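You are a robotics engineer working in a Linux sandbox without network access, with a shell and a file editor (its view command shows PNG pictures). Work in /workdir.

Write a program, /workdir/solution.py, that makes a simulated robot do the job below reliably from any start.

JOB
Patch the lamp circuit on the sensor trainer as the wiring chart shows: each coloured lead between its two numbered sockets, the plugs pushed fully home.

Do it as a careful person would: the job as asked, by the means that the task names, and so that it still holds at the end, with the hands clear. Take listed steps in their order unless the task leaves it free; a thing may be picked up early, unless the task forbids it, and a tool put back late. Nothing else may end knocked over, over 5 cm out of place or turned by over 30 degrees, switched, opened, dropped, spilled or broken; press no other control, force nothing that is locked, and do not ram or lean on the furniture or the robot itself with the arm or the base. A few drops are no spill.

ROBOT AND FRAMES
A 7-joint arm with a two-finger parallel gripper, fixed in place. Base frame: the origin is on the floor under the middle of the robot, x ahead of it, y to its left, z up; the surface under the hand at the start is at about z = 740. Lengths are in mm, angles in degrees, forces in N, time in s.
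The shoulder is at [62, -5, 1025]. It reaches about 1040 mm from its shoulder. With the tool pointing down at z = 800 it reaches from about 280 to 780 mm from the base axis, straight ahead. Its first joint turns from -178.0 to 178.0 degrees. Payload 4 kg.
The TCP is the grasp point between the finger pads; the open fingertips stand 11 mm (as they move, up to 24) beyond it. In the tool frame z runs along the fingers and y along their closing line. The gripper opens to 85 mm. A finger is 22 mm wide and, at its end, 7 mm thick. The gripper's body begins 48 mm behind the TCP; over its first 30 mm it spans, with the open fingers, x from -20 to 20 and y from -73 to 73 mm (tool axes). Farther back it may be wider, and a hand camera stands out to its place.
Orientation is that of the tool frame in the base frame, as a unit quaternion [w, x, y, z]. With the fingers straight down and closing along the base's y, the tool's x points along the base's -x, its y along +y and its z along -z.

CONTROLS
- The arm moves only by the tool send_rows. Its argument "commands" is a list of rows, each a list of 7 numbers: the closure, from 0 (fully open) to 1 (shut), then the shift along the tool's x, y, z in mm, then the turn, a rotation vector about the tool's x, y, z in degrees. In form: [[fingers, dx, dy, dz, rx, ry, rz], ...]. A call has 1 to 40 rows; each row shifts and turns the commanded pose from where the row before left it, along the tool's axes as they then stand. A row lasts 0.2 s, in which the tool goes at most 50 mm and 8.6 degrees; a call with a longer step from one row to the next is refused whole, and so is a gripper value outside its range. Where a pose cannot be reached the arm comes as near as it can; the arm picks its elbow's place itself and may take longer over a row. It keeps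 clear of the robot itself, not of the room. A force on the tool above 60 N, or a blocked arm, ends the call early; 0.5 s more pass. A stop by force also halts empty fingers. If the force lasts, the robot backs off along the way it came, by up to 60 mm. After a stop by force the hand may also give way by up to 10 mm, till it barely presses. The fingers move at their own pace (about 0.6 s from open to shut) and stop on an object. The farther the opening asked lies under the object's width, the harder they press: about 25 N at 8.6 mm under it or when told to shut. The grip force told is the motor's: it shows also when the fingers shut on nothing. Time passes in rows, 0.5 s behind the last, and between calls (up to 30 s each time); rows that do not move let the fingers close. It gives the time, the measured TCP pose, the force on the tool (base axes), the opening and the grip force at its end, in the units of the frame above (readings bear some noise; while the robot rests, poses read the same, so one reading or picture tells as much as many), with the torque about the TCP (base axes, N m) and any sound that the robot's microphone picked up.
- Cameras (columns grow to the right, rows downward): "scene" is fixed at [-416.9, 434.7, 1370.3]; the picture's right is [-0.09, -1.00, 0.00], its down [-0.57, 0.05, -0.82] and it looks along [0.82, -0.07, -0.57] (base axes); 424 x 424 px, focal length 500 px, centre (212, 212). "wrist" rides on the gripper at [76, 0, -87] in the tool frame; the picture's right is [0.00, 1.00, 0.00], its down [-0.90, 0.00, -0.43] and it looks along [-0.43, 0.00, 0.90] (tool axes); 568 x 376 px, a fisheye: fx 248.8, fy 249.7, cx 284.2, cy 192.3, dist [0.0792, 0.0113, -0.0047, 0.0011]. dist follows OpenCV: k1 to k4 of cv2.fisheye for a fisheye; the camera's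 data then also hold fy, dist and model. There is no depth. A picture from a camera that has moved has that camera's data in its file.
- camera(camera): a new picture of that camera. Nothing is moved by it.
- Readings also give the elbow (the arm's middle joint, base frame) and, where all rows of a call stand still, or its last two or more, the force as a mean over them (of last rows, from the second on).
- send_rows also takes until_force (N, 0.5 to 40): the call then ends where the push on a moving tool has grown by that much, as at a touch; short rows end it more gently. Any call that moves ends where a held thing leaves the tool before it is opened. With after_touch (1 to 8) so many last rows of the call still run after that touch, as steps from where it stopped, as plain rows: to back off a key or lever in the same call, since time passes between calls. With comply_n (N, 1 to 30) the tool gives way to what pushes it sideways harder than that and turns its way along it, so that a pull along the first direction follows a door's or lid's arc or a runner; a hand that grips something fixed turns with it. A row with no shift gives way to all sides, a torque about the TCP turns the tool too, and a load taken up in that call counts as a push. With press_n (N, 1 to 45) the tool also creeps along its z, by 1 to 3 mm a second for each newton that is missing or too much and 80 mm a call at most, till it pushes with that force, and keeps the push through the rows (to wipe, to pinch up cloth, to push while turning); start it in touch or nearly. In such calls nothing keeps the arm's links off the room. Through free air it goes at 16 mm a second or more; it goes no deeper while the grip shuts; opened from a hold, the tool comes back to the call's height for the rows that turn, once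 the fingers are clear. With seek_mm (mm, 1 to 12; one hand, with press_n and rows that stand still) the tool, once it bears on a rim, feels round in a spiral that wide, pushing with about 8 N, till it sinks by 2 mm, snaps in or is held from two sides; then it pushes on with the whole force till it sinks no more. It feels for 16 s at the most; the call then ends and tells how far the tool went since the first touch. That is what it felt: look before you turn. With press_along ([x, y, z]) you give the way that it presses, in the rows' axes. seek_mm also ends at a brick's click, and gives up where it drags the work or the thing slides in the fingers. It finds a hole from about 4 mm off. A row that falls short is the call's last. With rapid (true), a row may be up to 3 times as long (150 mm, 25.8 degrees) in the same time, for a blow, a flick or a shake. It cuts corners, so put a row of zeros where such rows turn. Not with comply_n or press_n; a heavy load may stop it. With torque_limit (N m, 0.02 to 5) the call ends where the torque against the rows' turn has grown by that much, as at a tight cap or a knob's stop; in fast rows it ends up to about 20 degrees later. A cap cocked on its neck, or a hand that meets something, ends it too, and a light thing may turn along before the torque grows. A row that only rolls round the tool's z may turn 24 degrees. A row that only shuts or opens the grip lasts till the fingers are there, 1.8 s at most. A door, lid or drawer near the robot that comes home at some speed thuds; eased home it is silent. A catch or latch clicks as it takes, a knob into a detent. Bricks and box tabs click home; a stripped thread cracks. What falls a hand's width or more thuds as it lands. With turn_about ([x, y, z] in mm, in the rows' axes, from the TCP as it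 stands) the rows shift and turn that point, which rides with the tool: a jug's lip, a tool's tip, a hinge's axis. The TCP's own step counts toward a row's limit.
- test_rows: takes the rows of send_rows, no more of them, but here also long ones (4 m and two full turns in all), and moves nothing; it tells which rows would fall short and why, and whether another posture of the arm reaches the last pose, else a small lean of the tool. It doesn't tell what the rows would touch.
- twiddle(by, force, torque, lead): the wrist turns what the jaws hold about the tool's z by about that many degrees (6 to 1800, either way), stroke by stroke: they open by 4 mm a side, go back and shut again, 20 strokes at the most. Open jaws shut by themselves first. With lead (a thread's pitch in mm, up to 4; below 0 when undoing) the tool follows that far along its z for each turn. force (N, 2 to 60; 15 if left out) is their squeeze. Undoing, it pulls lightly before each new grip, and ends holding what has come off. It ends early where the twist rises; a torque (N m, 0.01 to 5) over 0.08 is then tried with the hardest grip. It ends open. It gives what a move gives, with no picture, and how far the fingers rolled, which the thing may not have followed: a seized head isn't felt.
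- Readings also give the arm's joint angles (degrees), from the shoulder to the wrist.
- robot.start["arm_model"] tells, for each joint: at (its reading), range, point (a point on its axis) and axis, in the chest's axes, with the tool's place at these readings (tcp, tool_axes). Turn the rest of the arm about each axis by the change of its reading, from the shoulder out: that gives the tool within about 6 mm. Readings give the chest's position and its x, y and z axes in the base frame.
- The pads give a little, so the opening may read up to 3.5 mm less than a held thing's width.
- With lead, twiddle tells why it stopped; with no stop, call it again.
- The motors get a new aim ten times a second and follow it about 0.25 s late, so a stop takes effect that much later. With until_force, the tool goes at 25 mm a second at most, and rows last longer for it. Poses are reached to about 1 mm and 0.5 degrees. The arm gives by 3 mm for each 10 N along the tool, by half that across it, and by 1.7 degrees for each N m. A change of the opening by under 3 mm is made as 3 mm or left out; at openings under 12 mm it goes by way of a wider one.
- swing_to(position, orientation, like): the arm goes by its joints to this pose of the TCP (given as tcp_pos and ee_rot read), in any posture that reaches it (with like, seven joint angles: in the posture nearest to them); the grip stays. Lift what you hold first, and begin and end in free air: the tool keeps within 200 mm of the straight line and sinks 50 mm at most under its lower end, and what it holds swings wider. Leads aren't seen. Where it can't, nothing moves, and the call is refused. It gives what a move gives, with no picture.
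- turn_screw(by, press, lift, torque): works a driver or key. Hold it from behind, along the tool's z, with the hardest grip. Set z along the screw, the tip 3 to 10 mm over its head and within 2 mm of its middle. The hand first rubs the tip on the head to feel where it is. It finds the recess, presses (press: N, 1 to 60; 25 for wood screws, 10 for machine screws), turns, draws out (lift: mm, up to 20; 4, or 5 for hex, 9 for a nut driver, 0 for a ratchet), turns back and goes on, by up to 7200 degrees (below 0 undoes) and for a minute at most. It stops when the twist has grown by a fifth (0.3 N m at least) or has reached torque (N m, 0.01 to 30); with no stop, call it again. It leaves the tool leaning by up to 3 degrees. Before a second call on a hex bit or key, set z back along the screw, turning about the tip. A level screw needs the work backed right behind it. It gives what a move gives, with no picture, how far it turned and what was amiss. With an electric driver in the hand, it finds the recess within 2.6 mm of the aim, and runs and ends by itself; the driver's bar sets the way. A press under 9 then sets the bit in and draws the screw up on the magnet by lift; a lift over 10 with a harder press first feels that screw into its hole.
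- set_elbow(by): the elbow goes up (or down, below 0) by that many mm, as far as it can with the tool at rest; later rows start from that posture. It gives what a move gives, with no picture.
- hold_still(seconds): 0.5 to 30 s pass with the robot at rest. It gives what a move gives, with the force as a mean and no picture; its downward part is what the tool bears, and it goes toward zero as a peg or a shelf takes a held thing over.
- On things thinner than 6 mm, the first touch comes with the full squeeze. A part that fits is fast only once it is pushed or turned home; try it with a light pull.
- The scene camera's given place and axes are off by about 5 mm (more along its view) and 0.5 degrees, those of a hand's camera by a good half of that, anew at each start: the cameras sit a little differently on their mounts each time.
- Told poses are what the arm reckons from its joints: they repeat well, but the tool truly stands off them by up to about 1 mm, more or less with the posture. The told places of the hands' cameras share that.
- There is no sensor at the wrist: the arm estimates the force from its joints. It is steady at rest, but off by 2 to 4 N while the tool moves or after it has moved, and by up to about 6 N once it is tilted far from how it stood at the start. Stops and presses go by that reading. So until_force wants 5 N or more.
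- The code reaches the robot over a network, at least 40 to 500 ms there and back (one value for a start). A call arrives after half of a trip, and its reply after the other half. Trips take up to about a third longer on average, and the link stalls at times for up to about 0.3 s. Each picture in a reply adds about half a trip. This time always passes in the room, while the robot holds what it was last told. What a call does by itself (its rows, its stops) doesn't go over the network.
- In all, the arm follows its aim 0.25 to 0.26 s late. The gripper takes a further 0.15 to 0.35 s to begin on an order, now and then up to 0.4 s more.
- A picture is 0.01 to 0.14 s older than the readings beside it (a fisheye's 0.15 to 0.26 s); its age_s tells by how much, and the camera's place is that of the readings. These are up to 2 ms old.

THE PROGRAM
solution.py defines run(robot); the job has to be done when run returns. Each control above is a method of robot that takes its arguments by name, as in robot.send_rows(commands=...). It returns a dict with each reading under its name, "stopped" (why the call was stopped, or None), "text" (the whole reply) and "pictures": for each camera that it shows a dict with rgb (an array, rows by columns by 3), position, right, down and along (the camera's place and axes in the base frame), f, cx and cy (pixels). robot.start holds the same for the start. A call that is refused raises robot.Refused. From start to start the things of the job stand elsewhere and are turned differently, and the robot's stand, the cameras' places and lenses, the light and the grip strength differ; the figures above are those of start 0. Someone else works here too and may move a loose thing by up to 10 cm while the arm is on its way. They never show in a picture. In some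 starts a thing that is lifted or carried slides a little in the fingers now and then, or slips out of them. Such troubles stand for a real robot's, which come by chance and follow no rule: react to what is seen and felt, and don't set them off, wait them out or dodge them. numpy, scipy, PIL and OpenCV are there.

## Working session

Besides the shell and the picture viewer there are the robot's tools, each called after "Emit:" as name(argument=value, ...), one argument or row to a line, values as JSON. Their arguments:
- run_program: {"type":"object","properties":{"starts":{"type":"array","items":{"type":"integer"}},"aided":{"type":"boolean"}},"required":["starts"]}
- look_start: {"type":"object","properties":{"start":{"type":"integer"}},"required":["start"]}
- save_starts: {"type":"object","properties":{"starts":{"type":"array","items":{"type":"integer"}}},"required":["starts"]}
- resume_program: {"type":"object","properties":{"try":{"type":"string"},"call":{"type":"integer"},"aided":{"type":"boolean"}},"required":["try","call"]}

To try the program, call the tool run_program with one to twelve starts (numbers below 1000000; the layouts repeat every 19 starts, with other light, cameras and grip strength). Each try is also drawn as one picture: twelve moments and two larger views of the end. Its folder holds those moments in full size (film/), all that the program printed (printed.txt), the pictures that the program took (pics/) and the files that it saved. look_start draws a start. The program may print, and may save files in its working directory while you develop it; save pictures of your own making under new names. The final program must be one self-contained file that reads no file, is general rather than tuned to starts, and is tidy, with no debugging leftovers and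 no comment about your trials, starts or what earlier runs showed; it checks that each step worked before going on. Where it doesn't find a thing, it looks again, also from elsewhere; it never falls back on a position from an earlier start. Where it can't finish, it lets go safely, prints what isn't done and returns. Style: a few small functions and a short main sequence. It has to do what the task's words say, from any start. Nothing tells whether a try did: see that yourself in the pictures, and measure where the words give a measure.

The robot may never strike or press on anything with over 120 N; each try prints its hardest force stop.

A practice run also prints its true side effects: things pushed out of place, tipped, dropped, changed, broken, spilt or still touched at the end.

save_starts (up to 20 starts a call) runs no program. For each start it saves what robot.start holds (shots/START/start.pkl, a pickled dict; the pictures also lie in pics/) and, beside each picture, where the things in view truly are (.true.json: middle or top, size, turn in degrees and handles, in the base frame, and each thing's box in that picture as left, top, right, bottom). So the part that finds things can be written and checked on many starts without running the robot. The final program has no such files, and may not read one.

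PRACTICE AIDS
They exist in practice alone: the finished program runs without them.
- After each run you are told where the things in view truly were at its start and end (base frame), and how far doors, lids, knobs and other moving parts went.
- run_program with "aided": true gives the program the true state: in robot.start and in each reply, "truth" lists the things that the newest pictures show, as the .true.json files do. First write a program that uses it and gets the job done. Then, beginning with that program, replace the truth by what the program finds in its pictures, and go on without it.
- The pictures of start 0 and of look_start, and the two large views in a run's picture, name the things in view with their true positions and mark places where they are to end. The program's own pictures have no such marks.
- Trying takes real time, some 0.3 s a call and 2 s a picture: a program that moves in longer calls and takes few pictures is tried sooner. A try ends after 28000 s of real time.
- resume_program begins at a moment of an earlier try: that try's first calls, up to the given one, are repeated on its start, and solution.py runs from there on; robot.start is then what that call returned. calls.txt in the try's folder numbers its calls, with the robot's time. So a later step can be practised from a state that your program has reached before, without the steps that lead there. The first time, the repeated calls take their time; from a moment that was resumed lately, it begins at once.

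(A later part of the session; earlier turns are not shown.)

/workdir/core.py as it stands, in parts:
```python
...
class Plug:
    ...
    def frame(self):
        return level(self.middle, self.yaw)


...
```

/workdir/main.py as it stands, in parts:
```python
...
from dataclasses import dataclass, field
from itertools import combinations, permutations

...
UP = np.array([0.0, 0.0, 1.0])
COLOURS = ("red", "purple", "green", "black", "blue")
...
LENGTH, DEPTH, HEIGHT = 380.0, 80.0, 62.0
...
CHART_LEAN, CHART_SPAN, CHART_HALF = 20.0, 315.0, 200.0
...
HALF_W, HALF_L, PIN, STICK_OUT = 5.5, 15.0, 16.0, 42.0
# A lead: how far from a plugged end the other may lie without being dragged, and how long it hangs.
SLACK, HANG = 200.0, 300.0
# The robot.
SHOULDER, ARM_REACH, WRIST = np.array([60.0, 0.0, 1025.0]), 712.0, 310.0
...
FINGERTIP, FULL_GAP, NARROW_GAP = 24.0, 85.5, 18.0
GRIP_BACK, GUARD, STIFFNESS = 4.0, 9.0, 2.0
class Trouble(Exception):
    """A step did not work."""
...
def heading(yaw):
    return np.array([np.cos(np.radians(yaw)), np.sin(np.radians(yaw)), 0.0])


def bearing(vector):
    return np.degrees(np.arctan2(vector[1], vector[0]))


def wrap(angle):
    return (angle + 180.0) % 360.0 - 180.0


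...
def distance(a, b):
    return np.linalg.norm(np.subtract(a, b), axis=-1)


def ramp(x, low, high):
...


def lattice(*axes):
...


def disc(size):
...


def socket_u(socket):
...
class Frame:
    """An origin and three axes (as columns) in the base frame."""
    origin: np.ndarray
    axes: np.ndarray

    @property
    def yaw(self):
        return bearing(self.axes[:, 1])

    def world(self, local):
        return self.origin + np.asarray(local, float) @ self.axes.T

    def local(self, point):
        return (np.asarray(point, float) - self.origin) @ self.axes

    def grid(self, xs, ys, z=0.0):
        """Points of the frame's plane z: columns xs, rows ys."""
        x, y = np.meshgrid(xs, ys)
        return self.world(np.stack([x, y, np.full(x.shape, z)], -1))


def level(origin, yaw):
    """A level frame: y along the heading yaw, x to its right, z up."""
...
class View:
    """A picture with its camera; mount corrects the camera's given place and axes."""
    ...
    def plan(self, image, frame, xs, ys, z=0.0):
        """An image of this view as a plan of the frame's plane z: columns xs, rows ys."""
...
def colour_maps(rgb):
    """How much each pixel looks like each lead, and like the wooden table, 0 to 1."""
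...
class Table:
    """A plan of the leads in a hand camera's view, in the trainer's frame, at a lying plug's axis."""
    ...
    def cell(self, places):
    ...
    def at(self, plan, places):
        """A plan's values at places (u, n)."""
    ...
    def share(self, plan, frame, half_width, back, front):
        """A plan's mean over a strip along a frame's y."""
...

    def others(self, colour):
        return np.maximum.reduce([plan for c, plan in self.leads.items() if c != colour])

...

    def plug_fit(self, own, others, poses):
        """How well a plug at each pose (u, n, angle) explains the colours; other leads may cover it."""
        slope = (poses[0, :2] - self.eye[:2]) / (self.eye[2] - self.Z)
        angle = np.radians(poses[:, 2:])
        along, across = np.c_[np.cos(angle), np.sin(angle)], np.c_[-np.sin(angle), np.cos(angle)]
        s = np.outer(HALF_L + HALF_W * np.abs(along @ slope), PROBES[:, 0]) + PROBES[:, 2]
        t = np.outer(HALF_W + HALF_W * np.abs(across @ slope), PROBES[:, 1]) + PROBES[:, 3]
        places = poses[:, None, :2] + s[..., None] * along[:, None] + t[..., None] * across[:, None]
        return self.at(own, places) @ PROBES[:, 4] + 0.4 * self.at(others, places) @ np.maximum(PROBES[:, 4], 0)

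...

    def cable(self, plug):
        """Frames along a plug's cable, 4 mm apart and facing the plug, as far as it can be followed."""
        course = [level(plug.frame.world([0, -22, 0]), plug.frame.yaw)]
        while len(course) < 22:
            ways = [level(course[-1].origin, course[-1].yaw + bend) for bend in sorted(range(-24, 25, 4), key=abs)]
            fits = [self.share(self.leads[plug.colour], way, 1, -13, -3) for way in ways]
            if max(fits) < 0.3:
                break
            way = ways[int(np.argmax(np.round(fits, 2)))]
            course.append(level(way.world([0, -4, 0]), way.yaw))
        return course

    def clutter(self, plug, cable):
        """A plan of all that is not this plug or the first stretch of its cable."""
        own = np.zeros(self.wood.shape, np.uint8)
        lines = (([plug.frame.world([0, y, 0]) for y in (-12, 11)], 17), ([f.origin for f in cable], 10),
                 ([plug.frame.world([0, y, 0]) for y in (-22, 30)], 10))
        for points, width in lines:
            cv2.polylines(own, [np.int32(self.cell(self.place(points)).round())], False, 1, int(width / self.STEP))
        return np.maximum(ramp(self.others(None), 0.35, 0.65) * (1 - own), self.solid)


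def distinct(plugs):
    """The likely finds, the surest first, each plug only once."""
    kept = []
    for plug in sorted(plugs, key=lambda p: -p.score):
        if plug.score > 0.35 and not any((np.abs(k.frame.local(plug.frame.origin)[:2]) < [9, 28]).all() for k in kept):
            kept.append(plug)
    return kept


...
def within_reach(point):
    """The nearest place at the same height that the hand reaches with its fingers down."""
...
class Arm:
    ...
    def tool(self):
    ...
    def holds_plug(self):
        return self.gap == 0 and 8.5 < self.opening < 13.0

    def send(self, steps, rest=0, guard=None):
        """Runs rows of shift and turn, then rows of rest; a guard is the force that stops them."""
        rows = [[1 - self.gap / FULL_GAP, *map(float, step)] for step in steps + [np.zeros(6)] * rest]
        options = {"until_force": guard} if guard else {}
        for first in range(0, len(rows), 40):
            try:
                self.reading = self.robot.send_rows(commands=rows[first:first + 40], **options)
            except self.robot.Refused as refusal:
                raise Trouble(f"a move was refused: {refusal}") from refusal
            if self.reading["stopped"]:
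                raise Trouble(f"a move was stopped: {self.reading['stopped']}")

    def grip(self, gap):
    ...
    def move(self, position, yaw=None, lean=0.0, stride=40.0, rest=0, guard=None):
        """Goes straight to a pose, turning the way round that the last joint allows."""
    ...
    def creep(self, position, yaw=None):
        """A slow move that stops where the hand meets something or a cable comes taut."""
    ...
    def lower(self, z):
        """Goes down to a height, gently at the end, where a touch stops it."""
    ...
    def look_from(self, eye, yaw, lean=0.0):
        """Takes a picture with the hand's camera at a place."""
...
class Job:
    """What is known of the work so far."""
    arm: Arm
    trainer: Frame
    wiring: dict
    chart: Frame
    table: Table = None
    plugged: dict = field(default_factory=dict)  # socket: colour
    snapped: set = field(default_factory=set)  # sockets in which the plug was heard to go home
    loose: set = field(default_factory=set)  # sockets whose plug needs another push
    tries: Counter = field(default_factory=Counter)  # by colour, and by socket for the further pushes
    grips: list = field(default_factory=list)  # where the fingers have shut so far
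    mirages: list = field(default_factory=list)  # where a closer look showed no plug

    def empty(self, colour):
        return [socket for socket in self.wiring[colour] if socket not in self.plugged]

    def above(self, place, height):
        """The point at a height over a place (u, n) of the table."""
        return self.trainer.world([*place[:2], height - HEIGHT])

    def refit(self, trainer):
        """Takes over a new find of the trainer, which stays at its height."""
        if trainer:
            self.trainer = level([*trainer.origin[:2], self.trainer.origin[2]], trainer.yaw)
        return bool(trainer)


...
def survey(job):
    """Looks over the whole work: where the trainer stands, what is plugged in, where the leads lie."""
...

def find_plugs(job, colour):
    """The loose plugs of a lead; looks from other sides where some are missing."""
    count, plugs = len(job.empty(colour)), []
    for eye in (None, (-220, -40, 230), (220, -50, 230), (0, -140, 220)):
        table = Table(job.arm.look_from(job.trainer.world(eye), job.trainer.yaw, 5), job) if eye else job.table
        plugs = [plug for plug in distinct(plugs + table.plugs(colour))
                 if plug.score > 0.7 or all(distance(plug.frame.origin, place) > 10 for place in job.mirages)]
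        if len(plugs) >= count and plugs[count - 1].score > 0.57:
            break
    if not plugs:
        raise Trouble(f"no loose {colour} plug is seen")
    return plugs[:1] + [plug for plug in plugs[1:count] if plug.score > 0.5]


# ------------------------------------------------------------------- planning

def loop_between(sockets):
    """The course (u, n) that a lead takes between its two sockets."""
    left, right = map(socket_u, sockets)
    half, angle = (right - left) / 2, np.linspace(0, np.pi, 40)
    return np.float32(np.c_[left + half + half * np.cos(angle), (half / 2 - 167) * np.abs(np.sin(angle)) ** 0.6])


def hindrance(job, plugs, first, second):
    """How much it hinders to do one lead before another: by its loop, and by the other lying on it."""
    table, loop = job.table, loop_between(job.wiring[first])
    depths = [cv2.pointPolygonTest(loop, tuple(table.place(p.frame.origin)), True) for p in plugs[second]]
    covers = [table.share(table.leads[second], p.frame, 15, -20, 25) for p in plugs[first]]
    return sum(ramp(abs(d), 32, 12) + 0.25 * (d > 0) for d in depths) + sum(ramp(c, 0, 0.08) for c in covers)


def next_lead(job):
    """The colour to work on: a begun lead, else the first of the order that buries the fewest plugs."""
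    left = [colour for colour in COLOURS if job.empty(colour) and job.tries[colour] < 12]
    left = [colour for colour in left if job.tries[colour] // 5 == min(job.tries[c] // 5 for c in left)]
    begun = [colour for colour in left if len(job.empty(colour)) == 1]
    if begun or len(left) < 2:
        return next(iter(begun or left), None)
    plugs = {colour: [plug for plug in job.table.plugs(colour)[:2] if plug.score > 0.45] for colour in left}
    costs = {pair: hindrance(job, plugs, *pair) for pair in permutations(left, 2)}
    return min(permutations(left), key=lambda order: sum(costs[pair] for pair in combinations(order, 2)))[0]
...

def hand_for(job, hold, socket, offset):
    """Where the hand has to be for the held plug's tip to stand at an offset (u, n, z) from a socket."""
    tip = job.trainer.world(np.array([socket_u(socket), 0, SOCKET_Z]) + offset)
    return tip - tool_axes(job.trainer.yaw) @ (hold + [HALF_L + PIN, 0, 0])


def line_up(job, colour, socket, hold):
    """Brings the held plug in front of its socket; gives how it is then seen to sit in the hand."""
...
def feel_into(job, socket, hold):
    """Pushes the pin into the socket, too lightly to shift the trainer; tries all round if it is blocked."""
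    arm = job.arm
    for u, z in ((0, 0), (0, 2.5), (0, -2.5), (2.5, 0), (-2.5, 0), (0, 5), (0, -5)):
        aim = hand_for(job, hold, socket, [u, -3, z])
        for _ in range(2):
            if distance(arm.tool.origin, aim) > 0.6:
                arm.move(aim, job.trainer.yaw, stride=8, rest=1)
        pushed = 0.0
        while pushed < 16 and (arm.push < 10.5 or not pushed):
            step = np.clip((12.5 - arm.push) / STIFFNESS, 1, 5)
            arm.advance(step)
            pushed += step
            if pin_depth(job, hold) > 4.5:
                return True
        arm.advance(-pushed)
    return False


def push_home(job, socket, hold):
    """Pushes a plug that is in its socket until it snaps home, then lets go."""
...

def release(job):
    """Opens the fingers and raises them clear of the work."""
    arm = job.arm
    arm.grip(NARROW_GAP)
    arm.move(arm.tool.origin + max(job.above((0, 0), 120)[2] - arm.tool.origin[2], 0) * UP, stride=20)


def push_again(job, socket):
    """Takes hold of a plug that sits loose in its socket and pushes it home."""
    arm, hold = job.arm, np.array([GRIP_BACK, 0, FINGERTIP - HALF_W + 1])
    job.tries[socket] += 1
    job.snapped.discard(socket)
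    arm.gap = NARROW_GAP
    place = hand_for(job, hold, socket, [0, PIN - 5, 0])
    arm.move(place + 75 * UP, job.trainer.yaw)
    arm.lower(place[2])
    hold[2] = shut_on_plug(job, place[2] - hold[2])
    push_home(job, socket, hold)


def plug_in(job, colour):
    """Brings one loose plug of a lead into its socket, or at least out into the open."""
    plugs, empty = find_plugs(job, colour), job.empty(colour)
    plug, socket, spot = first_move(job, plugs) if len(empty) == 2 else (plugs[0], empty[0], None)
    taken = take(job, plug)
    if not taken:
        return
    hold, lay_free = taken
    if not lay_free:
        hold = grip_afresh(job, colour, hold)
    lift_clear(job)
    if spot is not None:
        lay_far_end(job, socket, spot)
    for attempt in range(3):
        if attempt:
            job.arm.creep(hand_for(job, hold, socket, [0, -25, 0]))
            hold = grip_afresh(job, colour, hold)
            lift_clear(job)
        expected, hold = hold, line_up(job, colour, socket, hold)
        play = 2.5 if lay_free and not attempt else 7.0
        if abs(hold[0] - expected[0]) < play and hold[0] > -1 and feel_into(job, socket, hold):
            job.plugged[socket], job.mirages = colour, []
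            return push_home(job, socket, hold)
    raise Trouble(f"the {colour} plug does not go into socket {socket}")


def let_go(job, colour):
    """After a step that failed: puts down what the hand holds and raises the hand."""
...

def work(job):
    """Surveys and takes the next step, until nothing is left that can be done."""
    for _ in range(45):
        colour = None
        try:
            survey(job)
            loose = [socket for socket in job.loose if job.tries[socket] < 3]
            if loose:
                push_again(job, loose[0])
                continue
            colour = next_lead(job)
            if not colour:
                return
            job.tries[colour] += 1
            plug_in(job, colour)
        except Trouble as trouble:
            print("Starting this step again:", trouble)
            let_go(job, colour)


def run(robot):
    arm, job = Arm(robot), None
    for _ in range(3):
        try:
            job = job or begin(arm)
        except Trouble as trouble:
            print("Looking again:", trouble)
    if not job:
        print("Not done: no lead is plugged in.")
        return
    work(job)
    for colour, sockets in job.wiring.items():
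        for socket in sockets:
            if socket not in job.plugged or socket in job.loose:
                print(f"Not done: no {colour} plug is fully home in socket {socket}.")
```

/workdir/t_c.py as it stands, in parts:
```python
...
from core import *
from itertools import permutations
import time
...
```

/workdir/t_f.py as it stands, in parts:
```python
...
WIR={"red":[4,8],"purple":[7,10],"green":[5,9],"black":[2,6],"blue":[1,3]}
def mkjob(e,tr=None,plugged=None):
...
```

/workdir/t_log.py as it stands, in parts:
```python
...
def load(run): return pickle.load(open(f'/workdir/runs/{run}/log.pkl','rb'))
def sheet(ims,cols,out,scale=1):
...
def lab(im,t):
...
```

```bash
cd /workdir && python3 - <<'E'
s=open('main.py').read()
def sub(a,b,n=1):
    global s
    assert s.count(a)>=1,a
    s=s.replace(a,b) if n==0 else s.replace(a,b,n)
def between(a,b,new):
    global s
    i=s.index(a); j=s.index(b,i); s=s[:i]+new+s[j:]
sub("from itertools import combinations, permutations","from itertools import permutations")
sub("""# A lead: how far from a plugged end the other may lie without being dragged, and how long it hangs.
SLACK, HANG = 200.0, 300.0
""","""# A lead: its length between the middles of its plugs, and the course of its cable when it lies as a U.
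LEAD = 300.0
U_SHAPE = np.array([[-38, -55], [38, -55], [-40, -100], [40, -100], [0, -135]])
""")
between("    def others(self, colour):","    def plug_fit(","""    def others(self, *colours):
        return np.maximum.reduce([plan for colour, plan in self.leads.items() if colour not in colours])

    def clearance(self, *colours):
        \"\"\"A plan of the distance to the trainer, the table's edge and the leads but for some colours.\"\"\"
        beyond = cv2.morphologyEx(np.uint8(self.wood < 0.5), cv2.MORPH_OPEN, disc(29))
        leads = cv2.morphologyEx(np.uint8(self.others(*colours) > 0.5), cv2.MORPH_OPEN, disc(3))
        return cv2.distanceTransform(1 - (beyond | leads | self.solid), cv2.DIST_L2, 5) * self.STEP

""")
sub("""    def cable(self, plug):
        \"\"\"Frames along a plug's cable, 4 mm apart and facing the plug, as far as it can be followed.\"\"\"
        course = [level(plug.frame.world([0, -22, 0]), plug.frame.yaw)]
        while len(course) < 22:
""","""    def cable(self, plug, length):
        \"\"\"Frames that face a plug along its cable, by their way from its middle, as far as it can be followed.\"\"\"
        course = [level(plug.frame.world([0, -22, 0]), plug.frame.yaw)]
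        for _ in range(26, length, 4):
""")
sub("""            course.append(level(way.world([0, -4, 0]), way.yaw))
        return course
""","""            course.append(level(way.world([0, -4, 0]), way.yaw))
        return dict(zip(range(22, length, 4), course))
""")
between("    def clutter(self, plug, cable):","def distinct(","""    def clutter(self, plug, cable):
        \"\"\"A plan of all that is not this plug or this stretch of its cable.\"\"\"
        own, pin = np.zeros((2, *self.wood.shape), np.uint8)
        for mask, points, width in ((own, [frame.origin for frame in cable.values()], 10),
                                    (own, plug.frame.grid([0], [-22, 11])[:, 0], 17),
                                    (pin, plug.frame.grid([0], [15, 30])[:, 0], 8)):
            cv2.polylines(mask, [np.int32(self.cell(self.place(points)).round())], False, 1, int(width / self.STEP))
        leads = np.maximum(self.leads[plug.colour] * (1 - own), self.others(plug.colour))
        return np.maximum(ramp(leads, 0.45, 0.75) * (1 - pin), self.solid)


""")
sub("return self.gap == 0 and 8.5 < self.opening < 13.0","return self.gap == 0 and 8.5 < self.opening < 16.0")
between("def find_plugs(job, colour):","def hand_for(",'''def find_plugs(job, colour):
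    """The loose plugs of a lead, from left to right; looks from other sides if none is plain to see."""
    plugs = []
    for eye in (None, (-220, -40, 230), (220, -50, 230), (0, -140, 220)):
        table = Table(job.arm.look_from(job.trainer.world(eye), job.trainer.yaw, 5), job) if eye else job.table
        plugs = [plug for plug in distinct(plugs + table.plugs(colour))
                 if plug.score > 0.7 or all(distance(plug.frame.origin, place) > 10 for place in job.mirages)]
        if plugs and plugs[0].score > 0.57:
            break
    if not plugs:
        raise Trouble(f"no loose {colour} plug is seen")
    plugs = plugs[:1] + [plug for plug in plugs[1:len(job.empty(colour))] if plug.score > 0.57]
    return sorted(plugs, key=lambda plug: job.table.place(plug.frame.origin)[0])


def look_closely(job, roughs, back):
    """Looks down on plugs from a little behind them; gives that view's plan and those that are there."""
    colour, yaw = roughs[0].colour, bearing(sum(heading(rough.frame.yaw) for rough in roughs))
    middle = np.mean([rough.frame.origin for rough in roughs], 0)
    job.arm.gap = NARROW_GAP
    table = Table(job.arm.look_from(level(middle, yaw).world([0, -back, 200]), yaw), job)
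    plugs = [plug for plug in table.plugs(colour)
             if plug.score > 0.62 and distance(plug.frame.origin, middle) < 22 + max(2 * back, 0)]
    if not plugs:
        job.mirages += [rough.frame.origin for rough in roughs]
        raise Trouble(f"the {colour} plug is not where it was seen")
    return table, plugs[:len(job.empty(colour))]


# ------------------------------------------------------------------- planning

def next_lead(job):
    """The lead to work on: from left to right, so that the loops leave the table free on their right."""
    order = sorted(job.wiring, key=job.wiring.get)
    return next((colour for colour in order if job.empty(colour) and job.tries[colour] < 12), None)


def lies_ready(job, plugs):
    """Whether a loose lead lies free on the right of its first socket, with its pins to the trainer."""
    if len(plugs) < 2:
        return False
    table, colour = job.table, plugs[0].colour
    clearance, tail = table.clearance(colour), np.array([socket_u(job.wiring[colour][0]), -STICK_OUT])
    left, right = (table.at(clearance, table.place(plug.frame.grid([0], [-15, -4, 7, 28]))) for plug in plugs)
    (u, n), chord = table.place(plugs[0].frame.origin), table.place(plugs[1].frame.origin) - tail
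    dragged = tail + chord * min(1.0, 0.58 + 53 / np.hypot(*chord))
    return (left[:3].min() > 15 and min(left[3], right.min()) > 5 and table.at(clearance, dragged) > 18
            and 80 < chord[0] < 320 and all(abs(wrap(plug.frame.yaw - job.trainer.yaw)) < 65 for plug in plugs)
            and (u > max(map(socket_u, job.plugged), default=u - 1) or n < -110))


def free_place(job, colours, us):
    """The best place (u, n) for the middle between the plugs of a lead, with u in a range and some
    leads thought away, and how crowded it is there."""
    table, places = job.table, lattice(np.arange(*us, 6.0), np.arange(-150.0, -70, 6))
    clearance = table.clearance(*colours)
    plugs = table.at(clearance, places[:, None] + lattice([-30, 30], [-15, 5, 25])).min(1)
    beyond = np.array([distance(point, within_reach(point)) for point in (job.above(p, 190) for p in places)])
    crowding = (4 * ramp(plugs, 40, 10) + ramp(table.at(clearance, places[:, None] + U_SHAPE), 15, 0).mean(1)
                + beyond / 15)
    best = np.argmin(crowding + distance(places, [socket_u(job.wiring[colours[0]][0]) + 170, -105]) / 150)
    return places[best], crowding[best]


def next_carry(job, colour):
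    """Which loose lead is to be carried where: this one before its sockets, or one that takes that room."""
    stage = socket_u(job.wiring[colour][0]) + np.array([70, 231])
    place, crowding = free_place(job, [colour], stage)
    for other in job.wiring:
        if crowding > 2.5 and other != colour and len(job.empty(other)) == 2:
            freed, then = free_place(job, [colour, other], stage)
            if then < 1.5:
                aside, there = free_place(job, [other], (freed[0] + 120, 440))
                if there < 2.5:
                    return other, aside
    return colour, place


def has_room(job, site):
    """Whether the hand, gripping at a site, stays clear of the trainer and the chart."""
    links = job.trainer.local(site.grid(np.linspace(-52, 52, 14), [-16, 0, 16]))[..., :2]
    camera = job.chart.local(site.grid([-28, 28], [48, 104]))
    return not ((np.abs(links - [0, DEPTH / 2]) < [LENGTH / 2, DEPTH / 2]).all(-1).any()
                or ((np.abs(camera[..., 0]) < CHART_HALF) & (camera[..., 1] > 20)).any())


def site_cost(job, table, clutter, site):
    """How bad a site is for the fingers: what lies in their way, the table's edge, earlier grips there."""
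    return (150 * table.share(clutter, site, 12, -13, 13) + 10 * table.share(clutter, site, 18, -13, 13)
            + 200 * table.share(table.solid, site, 22, -13, 13) + 1000 * (not has_room(job, site))
            + 10 * ramp(table.share(table.wood, site, 24, -13, 13), 0.55, 0.3)
            + sum(2 for place in job.grips if distance(site.origin, place) < 7))


def best_site(job, options):
    """Takes the cheapest of some (cost, way from the plug's middle, site, plug); gives all but its cost."""
    cost, way, site, plug = min(options, key=lambda option: option[0], default=(np.inf,) * 4)
    if cost > 1000:
        raise Trouble("the hand has no room at the lead")
    job.grips.append(site.origin)
    return way, site, plug


def plug_site(job, table, plug):
    """Where to grip a plug: on its body, or on its cable if that is freer or passes under a loop."""
    cable = table.cable(plug, 125)
    clutter = table.clutter(plug, cable)
    sites = {way: level(plug.frame.world([0, -way, 0]), plug.frame.yaw) for way in range(-12, 17, 2)}
    under = [way for way, site in {**sites, **cable}.items() if table.share(clutter, site, 2, -2, 2) > 0.4]
    sites.update({way: site for way, site in cable.items() if 36 < way < 112})
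    way, site, _ = best_site(job, [
        (site_cost(job, table, clutter, site) + (2 + way / 60 if way > 20 else abs(way - GRIP_BACK) / 10)
         + 8 * (way < max(under, default=way)), way, site, plug) for way, site in sites.items()])
    return way, site, [y for y in range(-24, 34, 2) if table.share(clutter, plug.frame, 11, y - 2, y + 2) > 0.08]


def bight_site(job, table, plugs):
    """Where to grip a lead's cable near its middle."""
    options = []
    for plug in plugs:
        cable = table.cable(plug, 215)
        clutter = table.clutter(plug, cable)
        options += [(site_cost(job, table, clutter, site) + abs(way - LEAD / 2) / 20, way, site, plug)
                    for way, site in cable.items() if 60 < way < 200]
    return best_site(job, options)[:2]


def clear_spot(job, colour, socket):
    """A free place (u, n) for a plug, near its socket and within the reach of the lead's plugged end."""
    table, spots = job.table, lattice(np.arange(-330, 331, 6.0), np.arange(-200, -69, 6.0))
    room = table.at(table.clearance(colour), spots[:, None] + [[0, -15], [0, 0], [0, 25]]).min(1)
    costs = distance(spots, [socket_u(socket) + 60, -110]) / 100 + 8 * ramp(room, 35, 4)
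    for plugged in set(job.wiring[colour]) & set(job.plugged):
        costs += ramp(np.abs(distance(spots, [socket_u(plugged), -STICK_OUT]) - 150), 25, 75) * 6
    return spots[costs.argmin()]


# --------------------------------------------------------------------- acting

def release(job):
    """Opens the fingers and raises them clear of the work."""
    arm = job.arm
    arm.grip(NARROW_GAP)
    arm.move(arm.tool.origin + max(job.above((0, 0), 120)[2] - arm.tool.origin[2], 0) * UP, stride=20)


def put_down(job, place, yaw=None):
    """Lays what the hand holds on the table at a place (u, n), and lets go."""
    job.arm.creep(job.above(place, job.height), yaw)
    job.arm.lower(job.above(place, FINGERTIP + 1.5)[2])
    release(job)


def shut_on_plug(arm):
    arm.grip(0)
    if not arm.holds_plug:
        raise Trouble(f"the fingers shut on {arm.opening} mm, not on a plug")


def pinch_cable(job, site):
    """Feels down to the table at a site and grips the cable there."""
    arm = job.arm
    arm.move(site.origin + 112 * UP, site.yaw)
    arm.lower(job.above((0, 0), FINGERTIP - 3)[2])
    arm.move(arm.tool.origin + 0.5 * UP)
    arm.grip(0)
    if not arm.holds_cable:
        raise Trouble(f"the fingers shut on {arm.opening} mm, not on one cable")


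def carry(job, roughs, place):
    """Lifts a loose lead by the middle of its cable, and lays it down as a U with its plugs on both
    sides of a place (u, n) and their pins to the trainer."""
    arm = job.arm
    table, plugs = look_closely(job, roughs, 50)
    way, site = bight_site(job, table, plugs)
    lead = level(np.mean([plug.frame.origin for plug in plugs], 0),
                 bearing(sum(heading(plug.frame.yaw) for plug in plugs)))
    yaw = site.yaw + job.trainer.yaw - lead.yaw
    depth, height = min(way, LEAD - way) - 12, max(way, LEAD - way) + PIN + FINGERTIP
    bight = np.array([np.clip(lead.local(site.origin)[0], -40, 40) * (len(plugs) - 1), -depth])
    pinch_cable(job, site)
    u, n = table.place(site.origin)
    arm.creep(within_reach(job.above((u, n), height + 55)))
    for part, z in ((0.1, height + 55), (0.1, height), (0.65, 0.65 * height), (1, 45)):
        if not arm.holds_cable:
            raise Trouble(f"the {plugs[0].colour} lead has slipped out of the fingers")
        arm.creep(within_reach(job.above(place + part * bight, z)), yaw)
    put_down(job, place + bight)


def take(job, rough):
    """Looks closely at a plug, grips it and lifts it. Gives its middle in the tool's frame and whether
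    it lay free, or None if it could only be drawn into the open by its cable."""
    arm = job.arm
    table, (plug, *_) = look_closely(job, [rough], -20)
    way, site, crossings = plug_site(job, table, plug)
    if way > 20:
        pinch_cable(job, site)
        arm.creep(arm.tool.origin - min(way, 80) * heading(site.yaw) + 4 * UP)
        return release(job)
    arm.move(site.origin + 112 * UP, site.yaw)
    arm.lower(job.above((0, 0), FINGERTIP + 1)[2])
    shut_on_plug(arm)
    hold = np.array([arm.tool.local(plug.frame.origin)[0], 0, job.height - max(arm.opening / 2, HALF_W)])
    ahead = [y for y in crossings if y > -way]
    if ahead:
        arm.creep(arm.tool.origin - (HALF_L + PIN + 8 - min(ahead)) * heading(site.yaw) + UP)
    u, n = table.place(arm.tool.origin)
    arm.creep(job.above((u, n), 100))
    if n > -40:
        arm.creep(job.above((u, -70), 100))
    return hold, min(crossings, default=np.inf) > HALF_L + 2 and abs(way - GRIP_BACK) < 4.5


''')
sub("""    def send(self, steps""","""    @property
    def holds_cable(self):
        return self.gap == 0 and 1.0 < self.opening < 4.6

    def send(self, steps""")
sub("""    def empty(self, colour):""","""    @property
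    def height(self):
        \"\"\"The hand's height over the table.\"\"\"
        return self.trainer.local(self.arm.tool.origin)[2] + HEIGHT

    def empty(self, colour):""")
sub("""    for u, z in ((0, 0), (0, 2.5), (0, -2.5), (2.5, 0), (-2.5, 0), (0, 5), (0, -5)):
""","""    job.misses[socket] += 1
    for u, z in ((0, 0), (0, 3), (0, -3), (2.5, 0), (-2.5, 0))[:2 + job.misses[socket]]:
""")
sub("""    tries: Counter = field(default_factory=Counter)  # by colour, and by socket for the further pushes
""","""    tries: Counter = field(default_factory=Counter)  # by colour, and by socket for the further pushes
    misses: Counter = field(default_factory=Counter)  # by socket
""")
between("def release(job):\n    \"\"\"Opens the fingers and raises them clear of the work.\"\"\"\n    arm = job.arm\n    arm.grip(NARROW_GAP)\n    arm.move(arm.tool.origin + max(job.above((0, 0), 120)[2] - arm.tool.origin[2], 0) * UP, stride=20)\n\n\ndef push_again","def work(job):",'''def push_again(job, socket):
    """Takes hold of a plug that sits loose in its socket and pushes it home."""
    arm, hold = job.arm, np.array([GRIP_BACK, 0, FINGERTIP - HALF_W + 1])
    job.tries[socket] += 1
    job.snapped.discard(socket)
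    arm.gap = NARROW_GAP
    place = hand_for(job, hold, socket, [0, PIN - 5, 0])
    arm.move(place + 75 * UP, job.trainer.yaw)
    arm.lower(place[2])
    shut_on_plug(arm)
    push_home(job, socket, hold)


def plug_in(job, plug, socket):
    """Brings a plug into its socket; if it does not sit true in the fingers, lays it out in the open."""
    taken = take(job, plug)
    if not taken:
        return
    expected, lay_free = taken
    if lay_free:
        hold = line_up(job, plug.colour, socket, expected)
        if abs(hold[0] - expected[0]) < 3 and hold[0] > -1 and feel_into(job, socket, hold):
            job.plugged[socket], job.mirages = plug.colour, []
            return push_home(job, socket, hold)
        job.arm.creep(hand_for(job, hold, socket, [0, -25, 0]))
        job.arm.creep(hand_for(job, hold, socket, [0, -30, 50]))
    put_down(job, clear_spot(job, plug.colour, socket), job.trainer.yaw)


def next_step(job, colour):
    """Plugs in one end of a lead, or first moves a lead to where that can be done."""
    job.tries[colour] += 1
    plugs, empty = find_plugs(job, colour), job.empty(colour)
    if len(empty) == 1 or job.tries[colour] % 4 == 0 or lies_ready(job, plugs):
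        return plug_in(job, plugs[0], empty[0])
    other, place = next_carry(job, colour)
    carry(job, plugs if other == colour else find_plugs(job, other), place)


def let_go(job):
    """After a step that failed: takes back what the hand holds to where it lay, and raises the hand."""
    if job.arm.gap == 0 and job.arm.opening > 1 and job.height > FINGERTIP + 10:
        with suppress(Trouble):
            job.arm.creep(job.arm.tool.origin - 10 * job.trainer.axes[:, 1] + max(100 - job.height, 0) * UP)
            put_down(job, job.table.place(job.grips[-1]))
    with suppress(Trouble):
        release(job)


''')
between("def work(job):","def run(robot):",'''def work(job):
    """Surveys and takes the next step, until nothing is left that can be done."""
    for _ in range(60):
        try:
            survey(job)
            loose, colour = [socket for socket in job.loose if job.tries[socket] < 3], next_lead(job)
            if loose:
                push_again(job, loose[0])
            elif colour:
                next_step(job, colour)
            else:
                return
        except Trouble as trouble:
            print("Starting this step again:", trouble)
            let_go(job)


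''')
open('main.py','w').write(s)
E
grep -n "SLACK\|HANG\|loop_between" main.py
cat > t_j.py <<'E'
from t_f import *
import sys
COL={'red':(255,0,0),'purple':(200,0,255),'green':(0,255,0),'black':(0,0,0),'blue':(0,0,255)}
def state(run,i,L=None):
    e=(L or load(run))[i]; v=View(e['pic'],e['mount']); job=mkjob(e); job.table=Table(v,job)
    job.arm.look_from=lambda *a,**k: v
    return v,job
if __name__=='__main__':
    ims=[]
    for run,i in (('005_start19',3),('005_start19',11),('005_start19',27),('005_start21',3),('005_start23',3),('005_start24',3),('005_start26',3),('005_start28',3),('005_start28',11),('005_start28',31),('005_start28',39),('005_start21',19)):
        v,job=state(run,i); c=next_lead(job); P=find_plugs(job,c); ready=lies_ready(job,P)
        S=1.5; xs,ys=np.arange(-380,460,S),np.arange(40,-320,-S)
        im=v.plan(v.rgb,job.trainer,xs,ys,Table.Z).copy(); px=lambda p:np.int32((np.array(p)-[xs[0],ys[0]])*[1,-1]/S)
        txt='%s %d %s ready=%s'%(run[-2:],i,c,ready)
        o,place=next_carry(job,c); txt+=' carry %s %.1f'%(o,free_place(job,[c],socket_u(WIR[c][0])+np.array([70,231]))[1])
        cv2.polylines(im,[px(place+np.array([[-30,30],[-30,0],[-38,-55],[-40,-100],[0,-135],[40,-100],[38,-55],[30,0],[30,30]]))],False,COL[o],1)
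        for k in COLOURS:
            if len(job.empty(k))==2:
                Q=find_plugs(job,k)
                for q in Q:
                    cab=job.table.cable(q,215)
                    for f in cab.values(): cv2.circle(im,tuple(map(int,px(job.table.place(f.origin)))),0,(255,255,255),-1)
                try:
                    way,site=bight_site(job,job.table,Q); cv2.circle(im,tuple(map(int,px(job.table.place(site.origin)))),5,(255,255,0),1)
                except Trouble: pass
                if len(Q)==2:
                    a,b=job.table.cable(Q[0],215),job.table.cable(Q[1],215)
                    if 150 in a:
                        w=min(b,key=lambda w:distance(b[w].origin,a[150].origin))
                        if distance(b[w].origin,a[150].origin)<4: print(150+w,end=' ')
        ims.append(lab(im,txt))
    sheet(ims,3,'v/s.png')
E
python3 t_j.py
```

```text
312 
```

View /workdir/v/s.png

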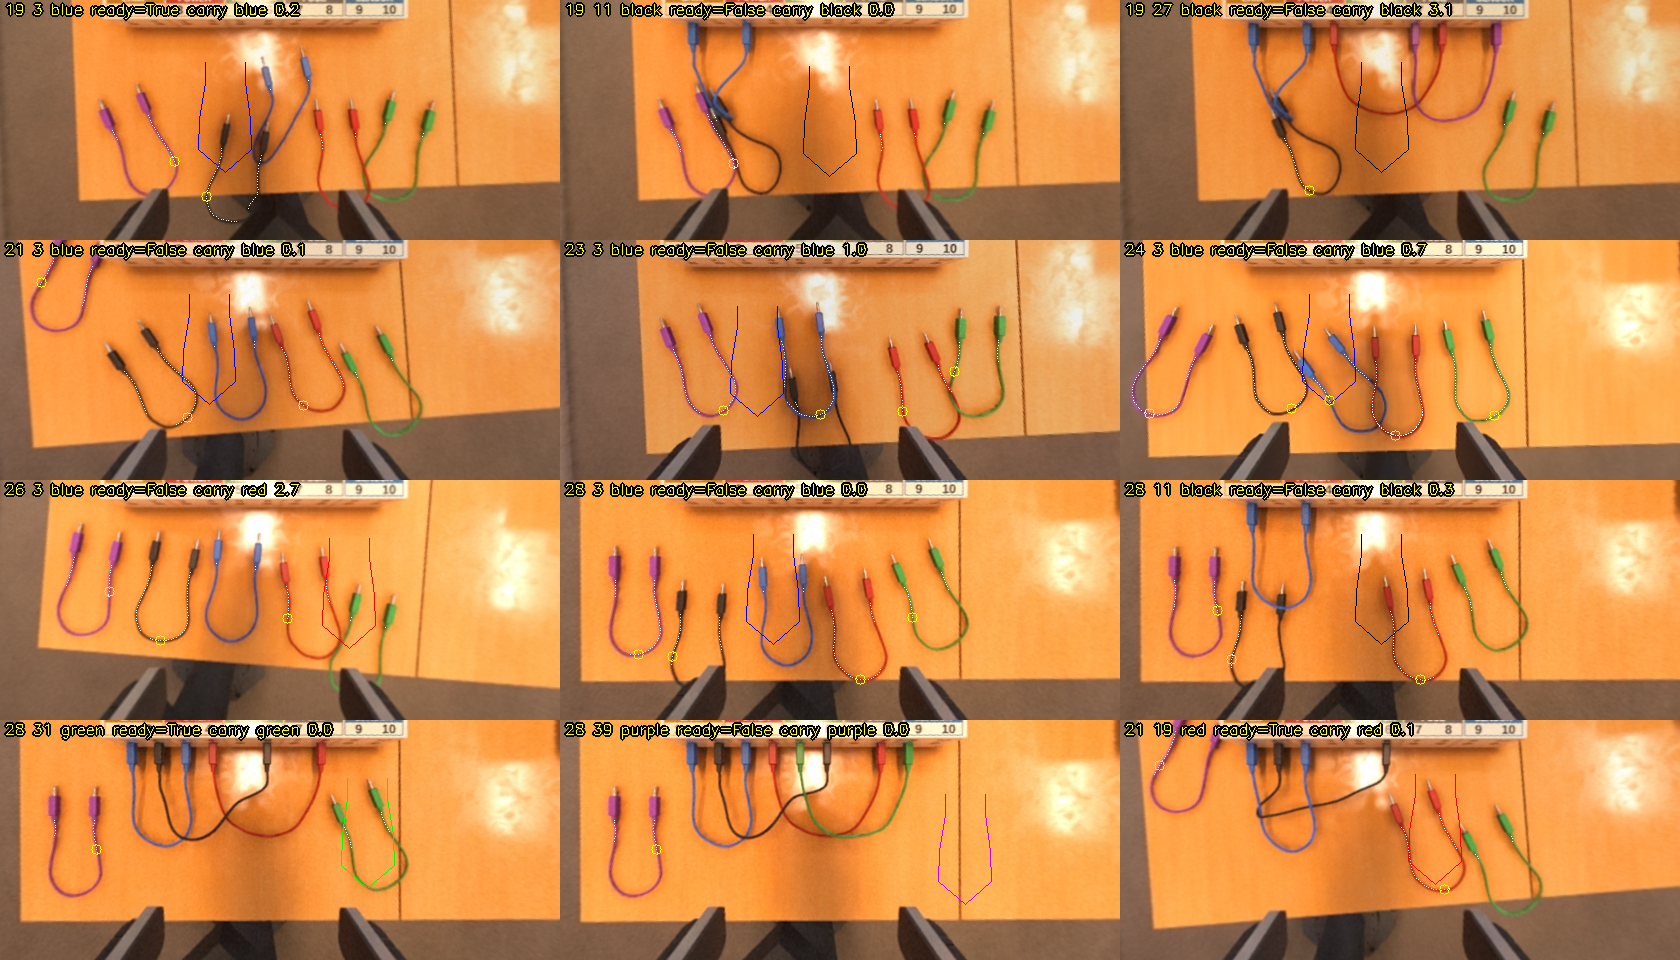

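```bash
cd /workdir && cat > t_k.py <<'E'
from t_j import *
ims=[]
for run,i in (('005_start21',3),('005_start26',3),('005_start28',3),('005_start24',3)):
    v,job=state(run,i); t=job.table; c=t.clearance('blue')
    st=np.zeros(c.shape+(3,),np.float32)
    for k,col in (('red',(255,0,0)),('purple',(255,0,255)),('green',(0,255,0)),('black',(255,255,255)),('blue',(0,80,255))): st+=t.leads[k][...,None]*col
    st[c==0]=st[c==0]*.5+np.array([128,128,0])
    ims.append(np.uint8(np.clip(st,0,255))[::-1][150:560,150:1050])
sheet(ims,2,'v/s.png')
E
python3 t_k.py
```

```text
(no output)
```

View /workdir/v/s.png

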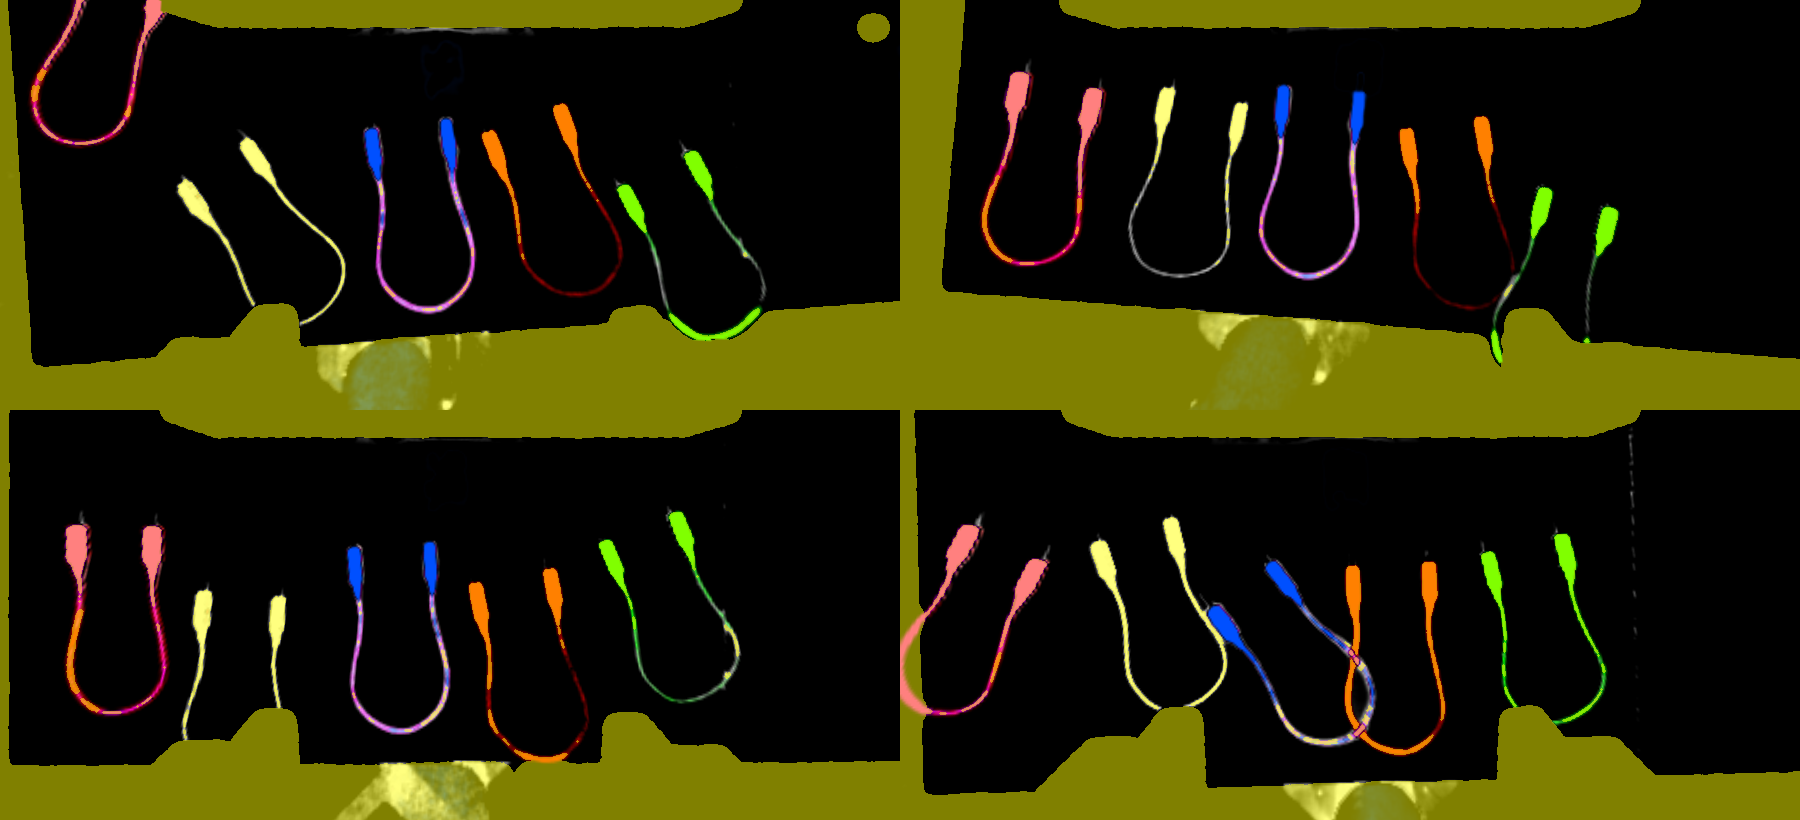

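```bash
cd /workdir && cat > t_k.py <<'E'
from t_j import *
def unmix(rgb):
    smooth = cv2.GaussianBlur(rgb.astype(np.float32), (0, 0), 0.6)
    ground = cv2.medianBlur(rgb, 21).astype(np.float32)
    dark = (1 - smooth / (ground + 1))[..., :2].max(2)
    gain = 1 + ramp(dark, 0.15, 0.28) * (np.clip(0.62 / np.maximum(dark, 0.01), 1, 2.2) - 1)
    return np.clip(ground + (smooth - ground) * gain[..., None], 0, 255), dark
ims=[]
for run,i in (('005_start21',19),('005_start26',3),('005_start28',31),('005_start24',3),('005_start19',3),('005_start23',12)):
    e=load(run)[i]; rgb=e['pic']['rgb']; u,d=unmix(rgb)
    m=colour_maps(u); st=np.zeros(rgb.shape,np.float32)
    for k,col in (('red',(255,0,0)),('purple',(255,0,255)),('green',(0,255,0)),('black',(255,255,255)),('blue',(0,80,255))): st+=m[k][...,None]*col
    cut=lambda a:cv2.resize(np.uint8(np.clip(a,0,255))[40:270,60:480],None,fx=1.45,fy=1.45)
    ims+= [cut(u),cut(st),cut(np.dstack([d]*3)*400)]
sheet(ims,3,'v/s.png')
E
python3 t_k.py
```

```text
(no output)
```

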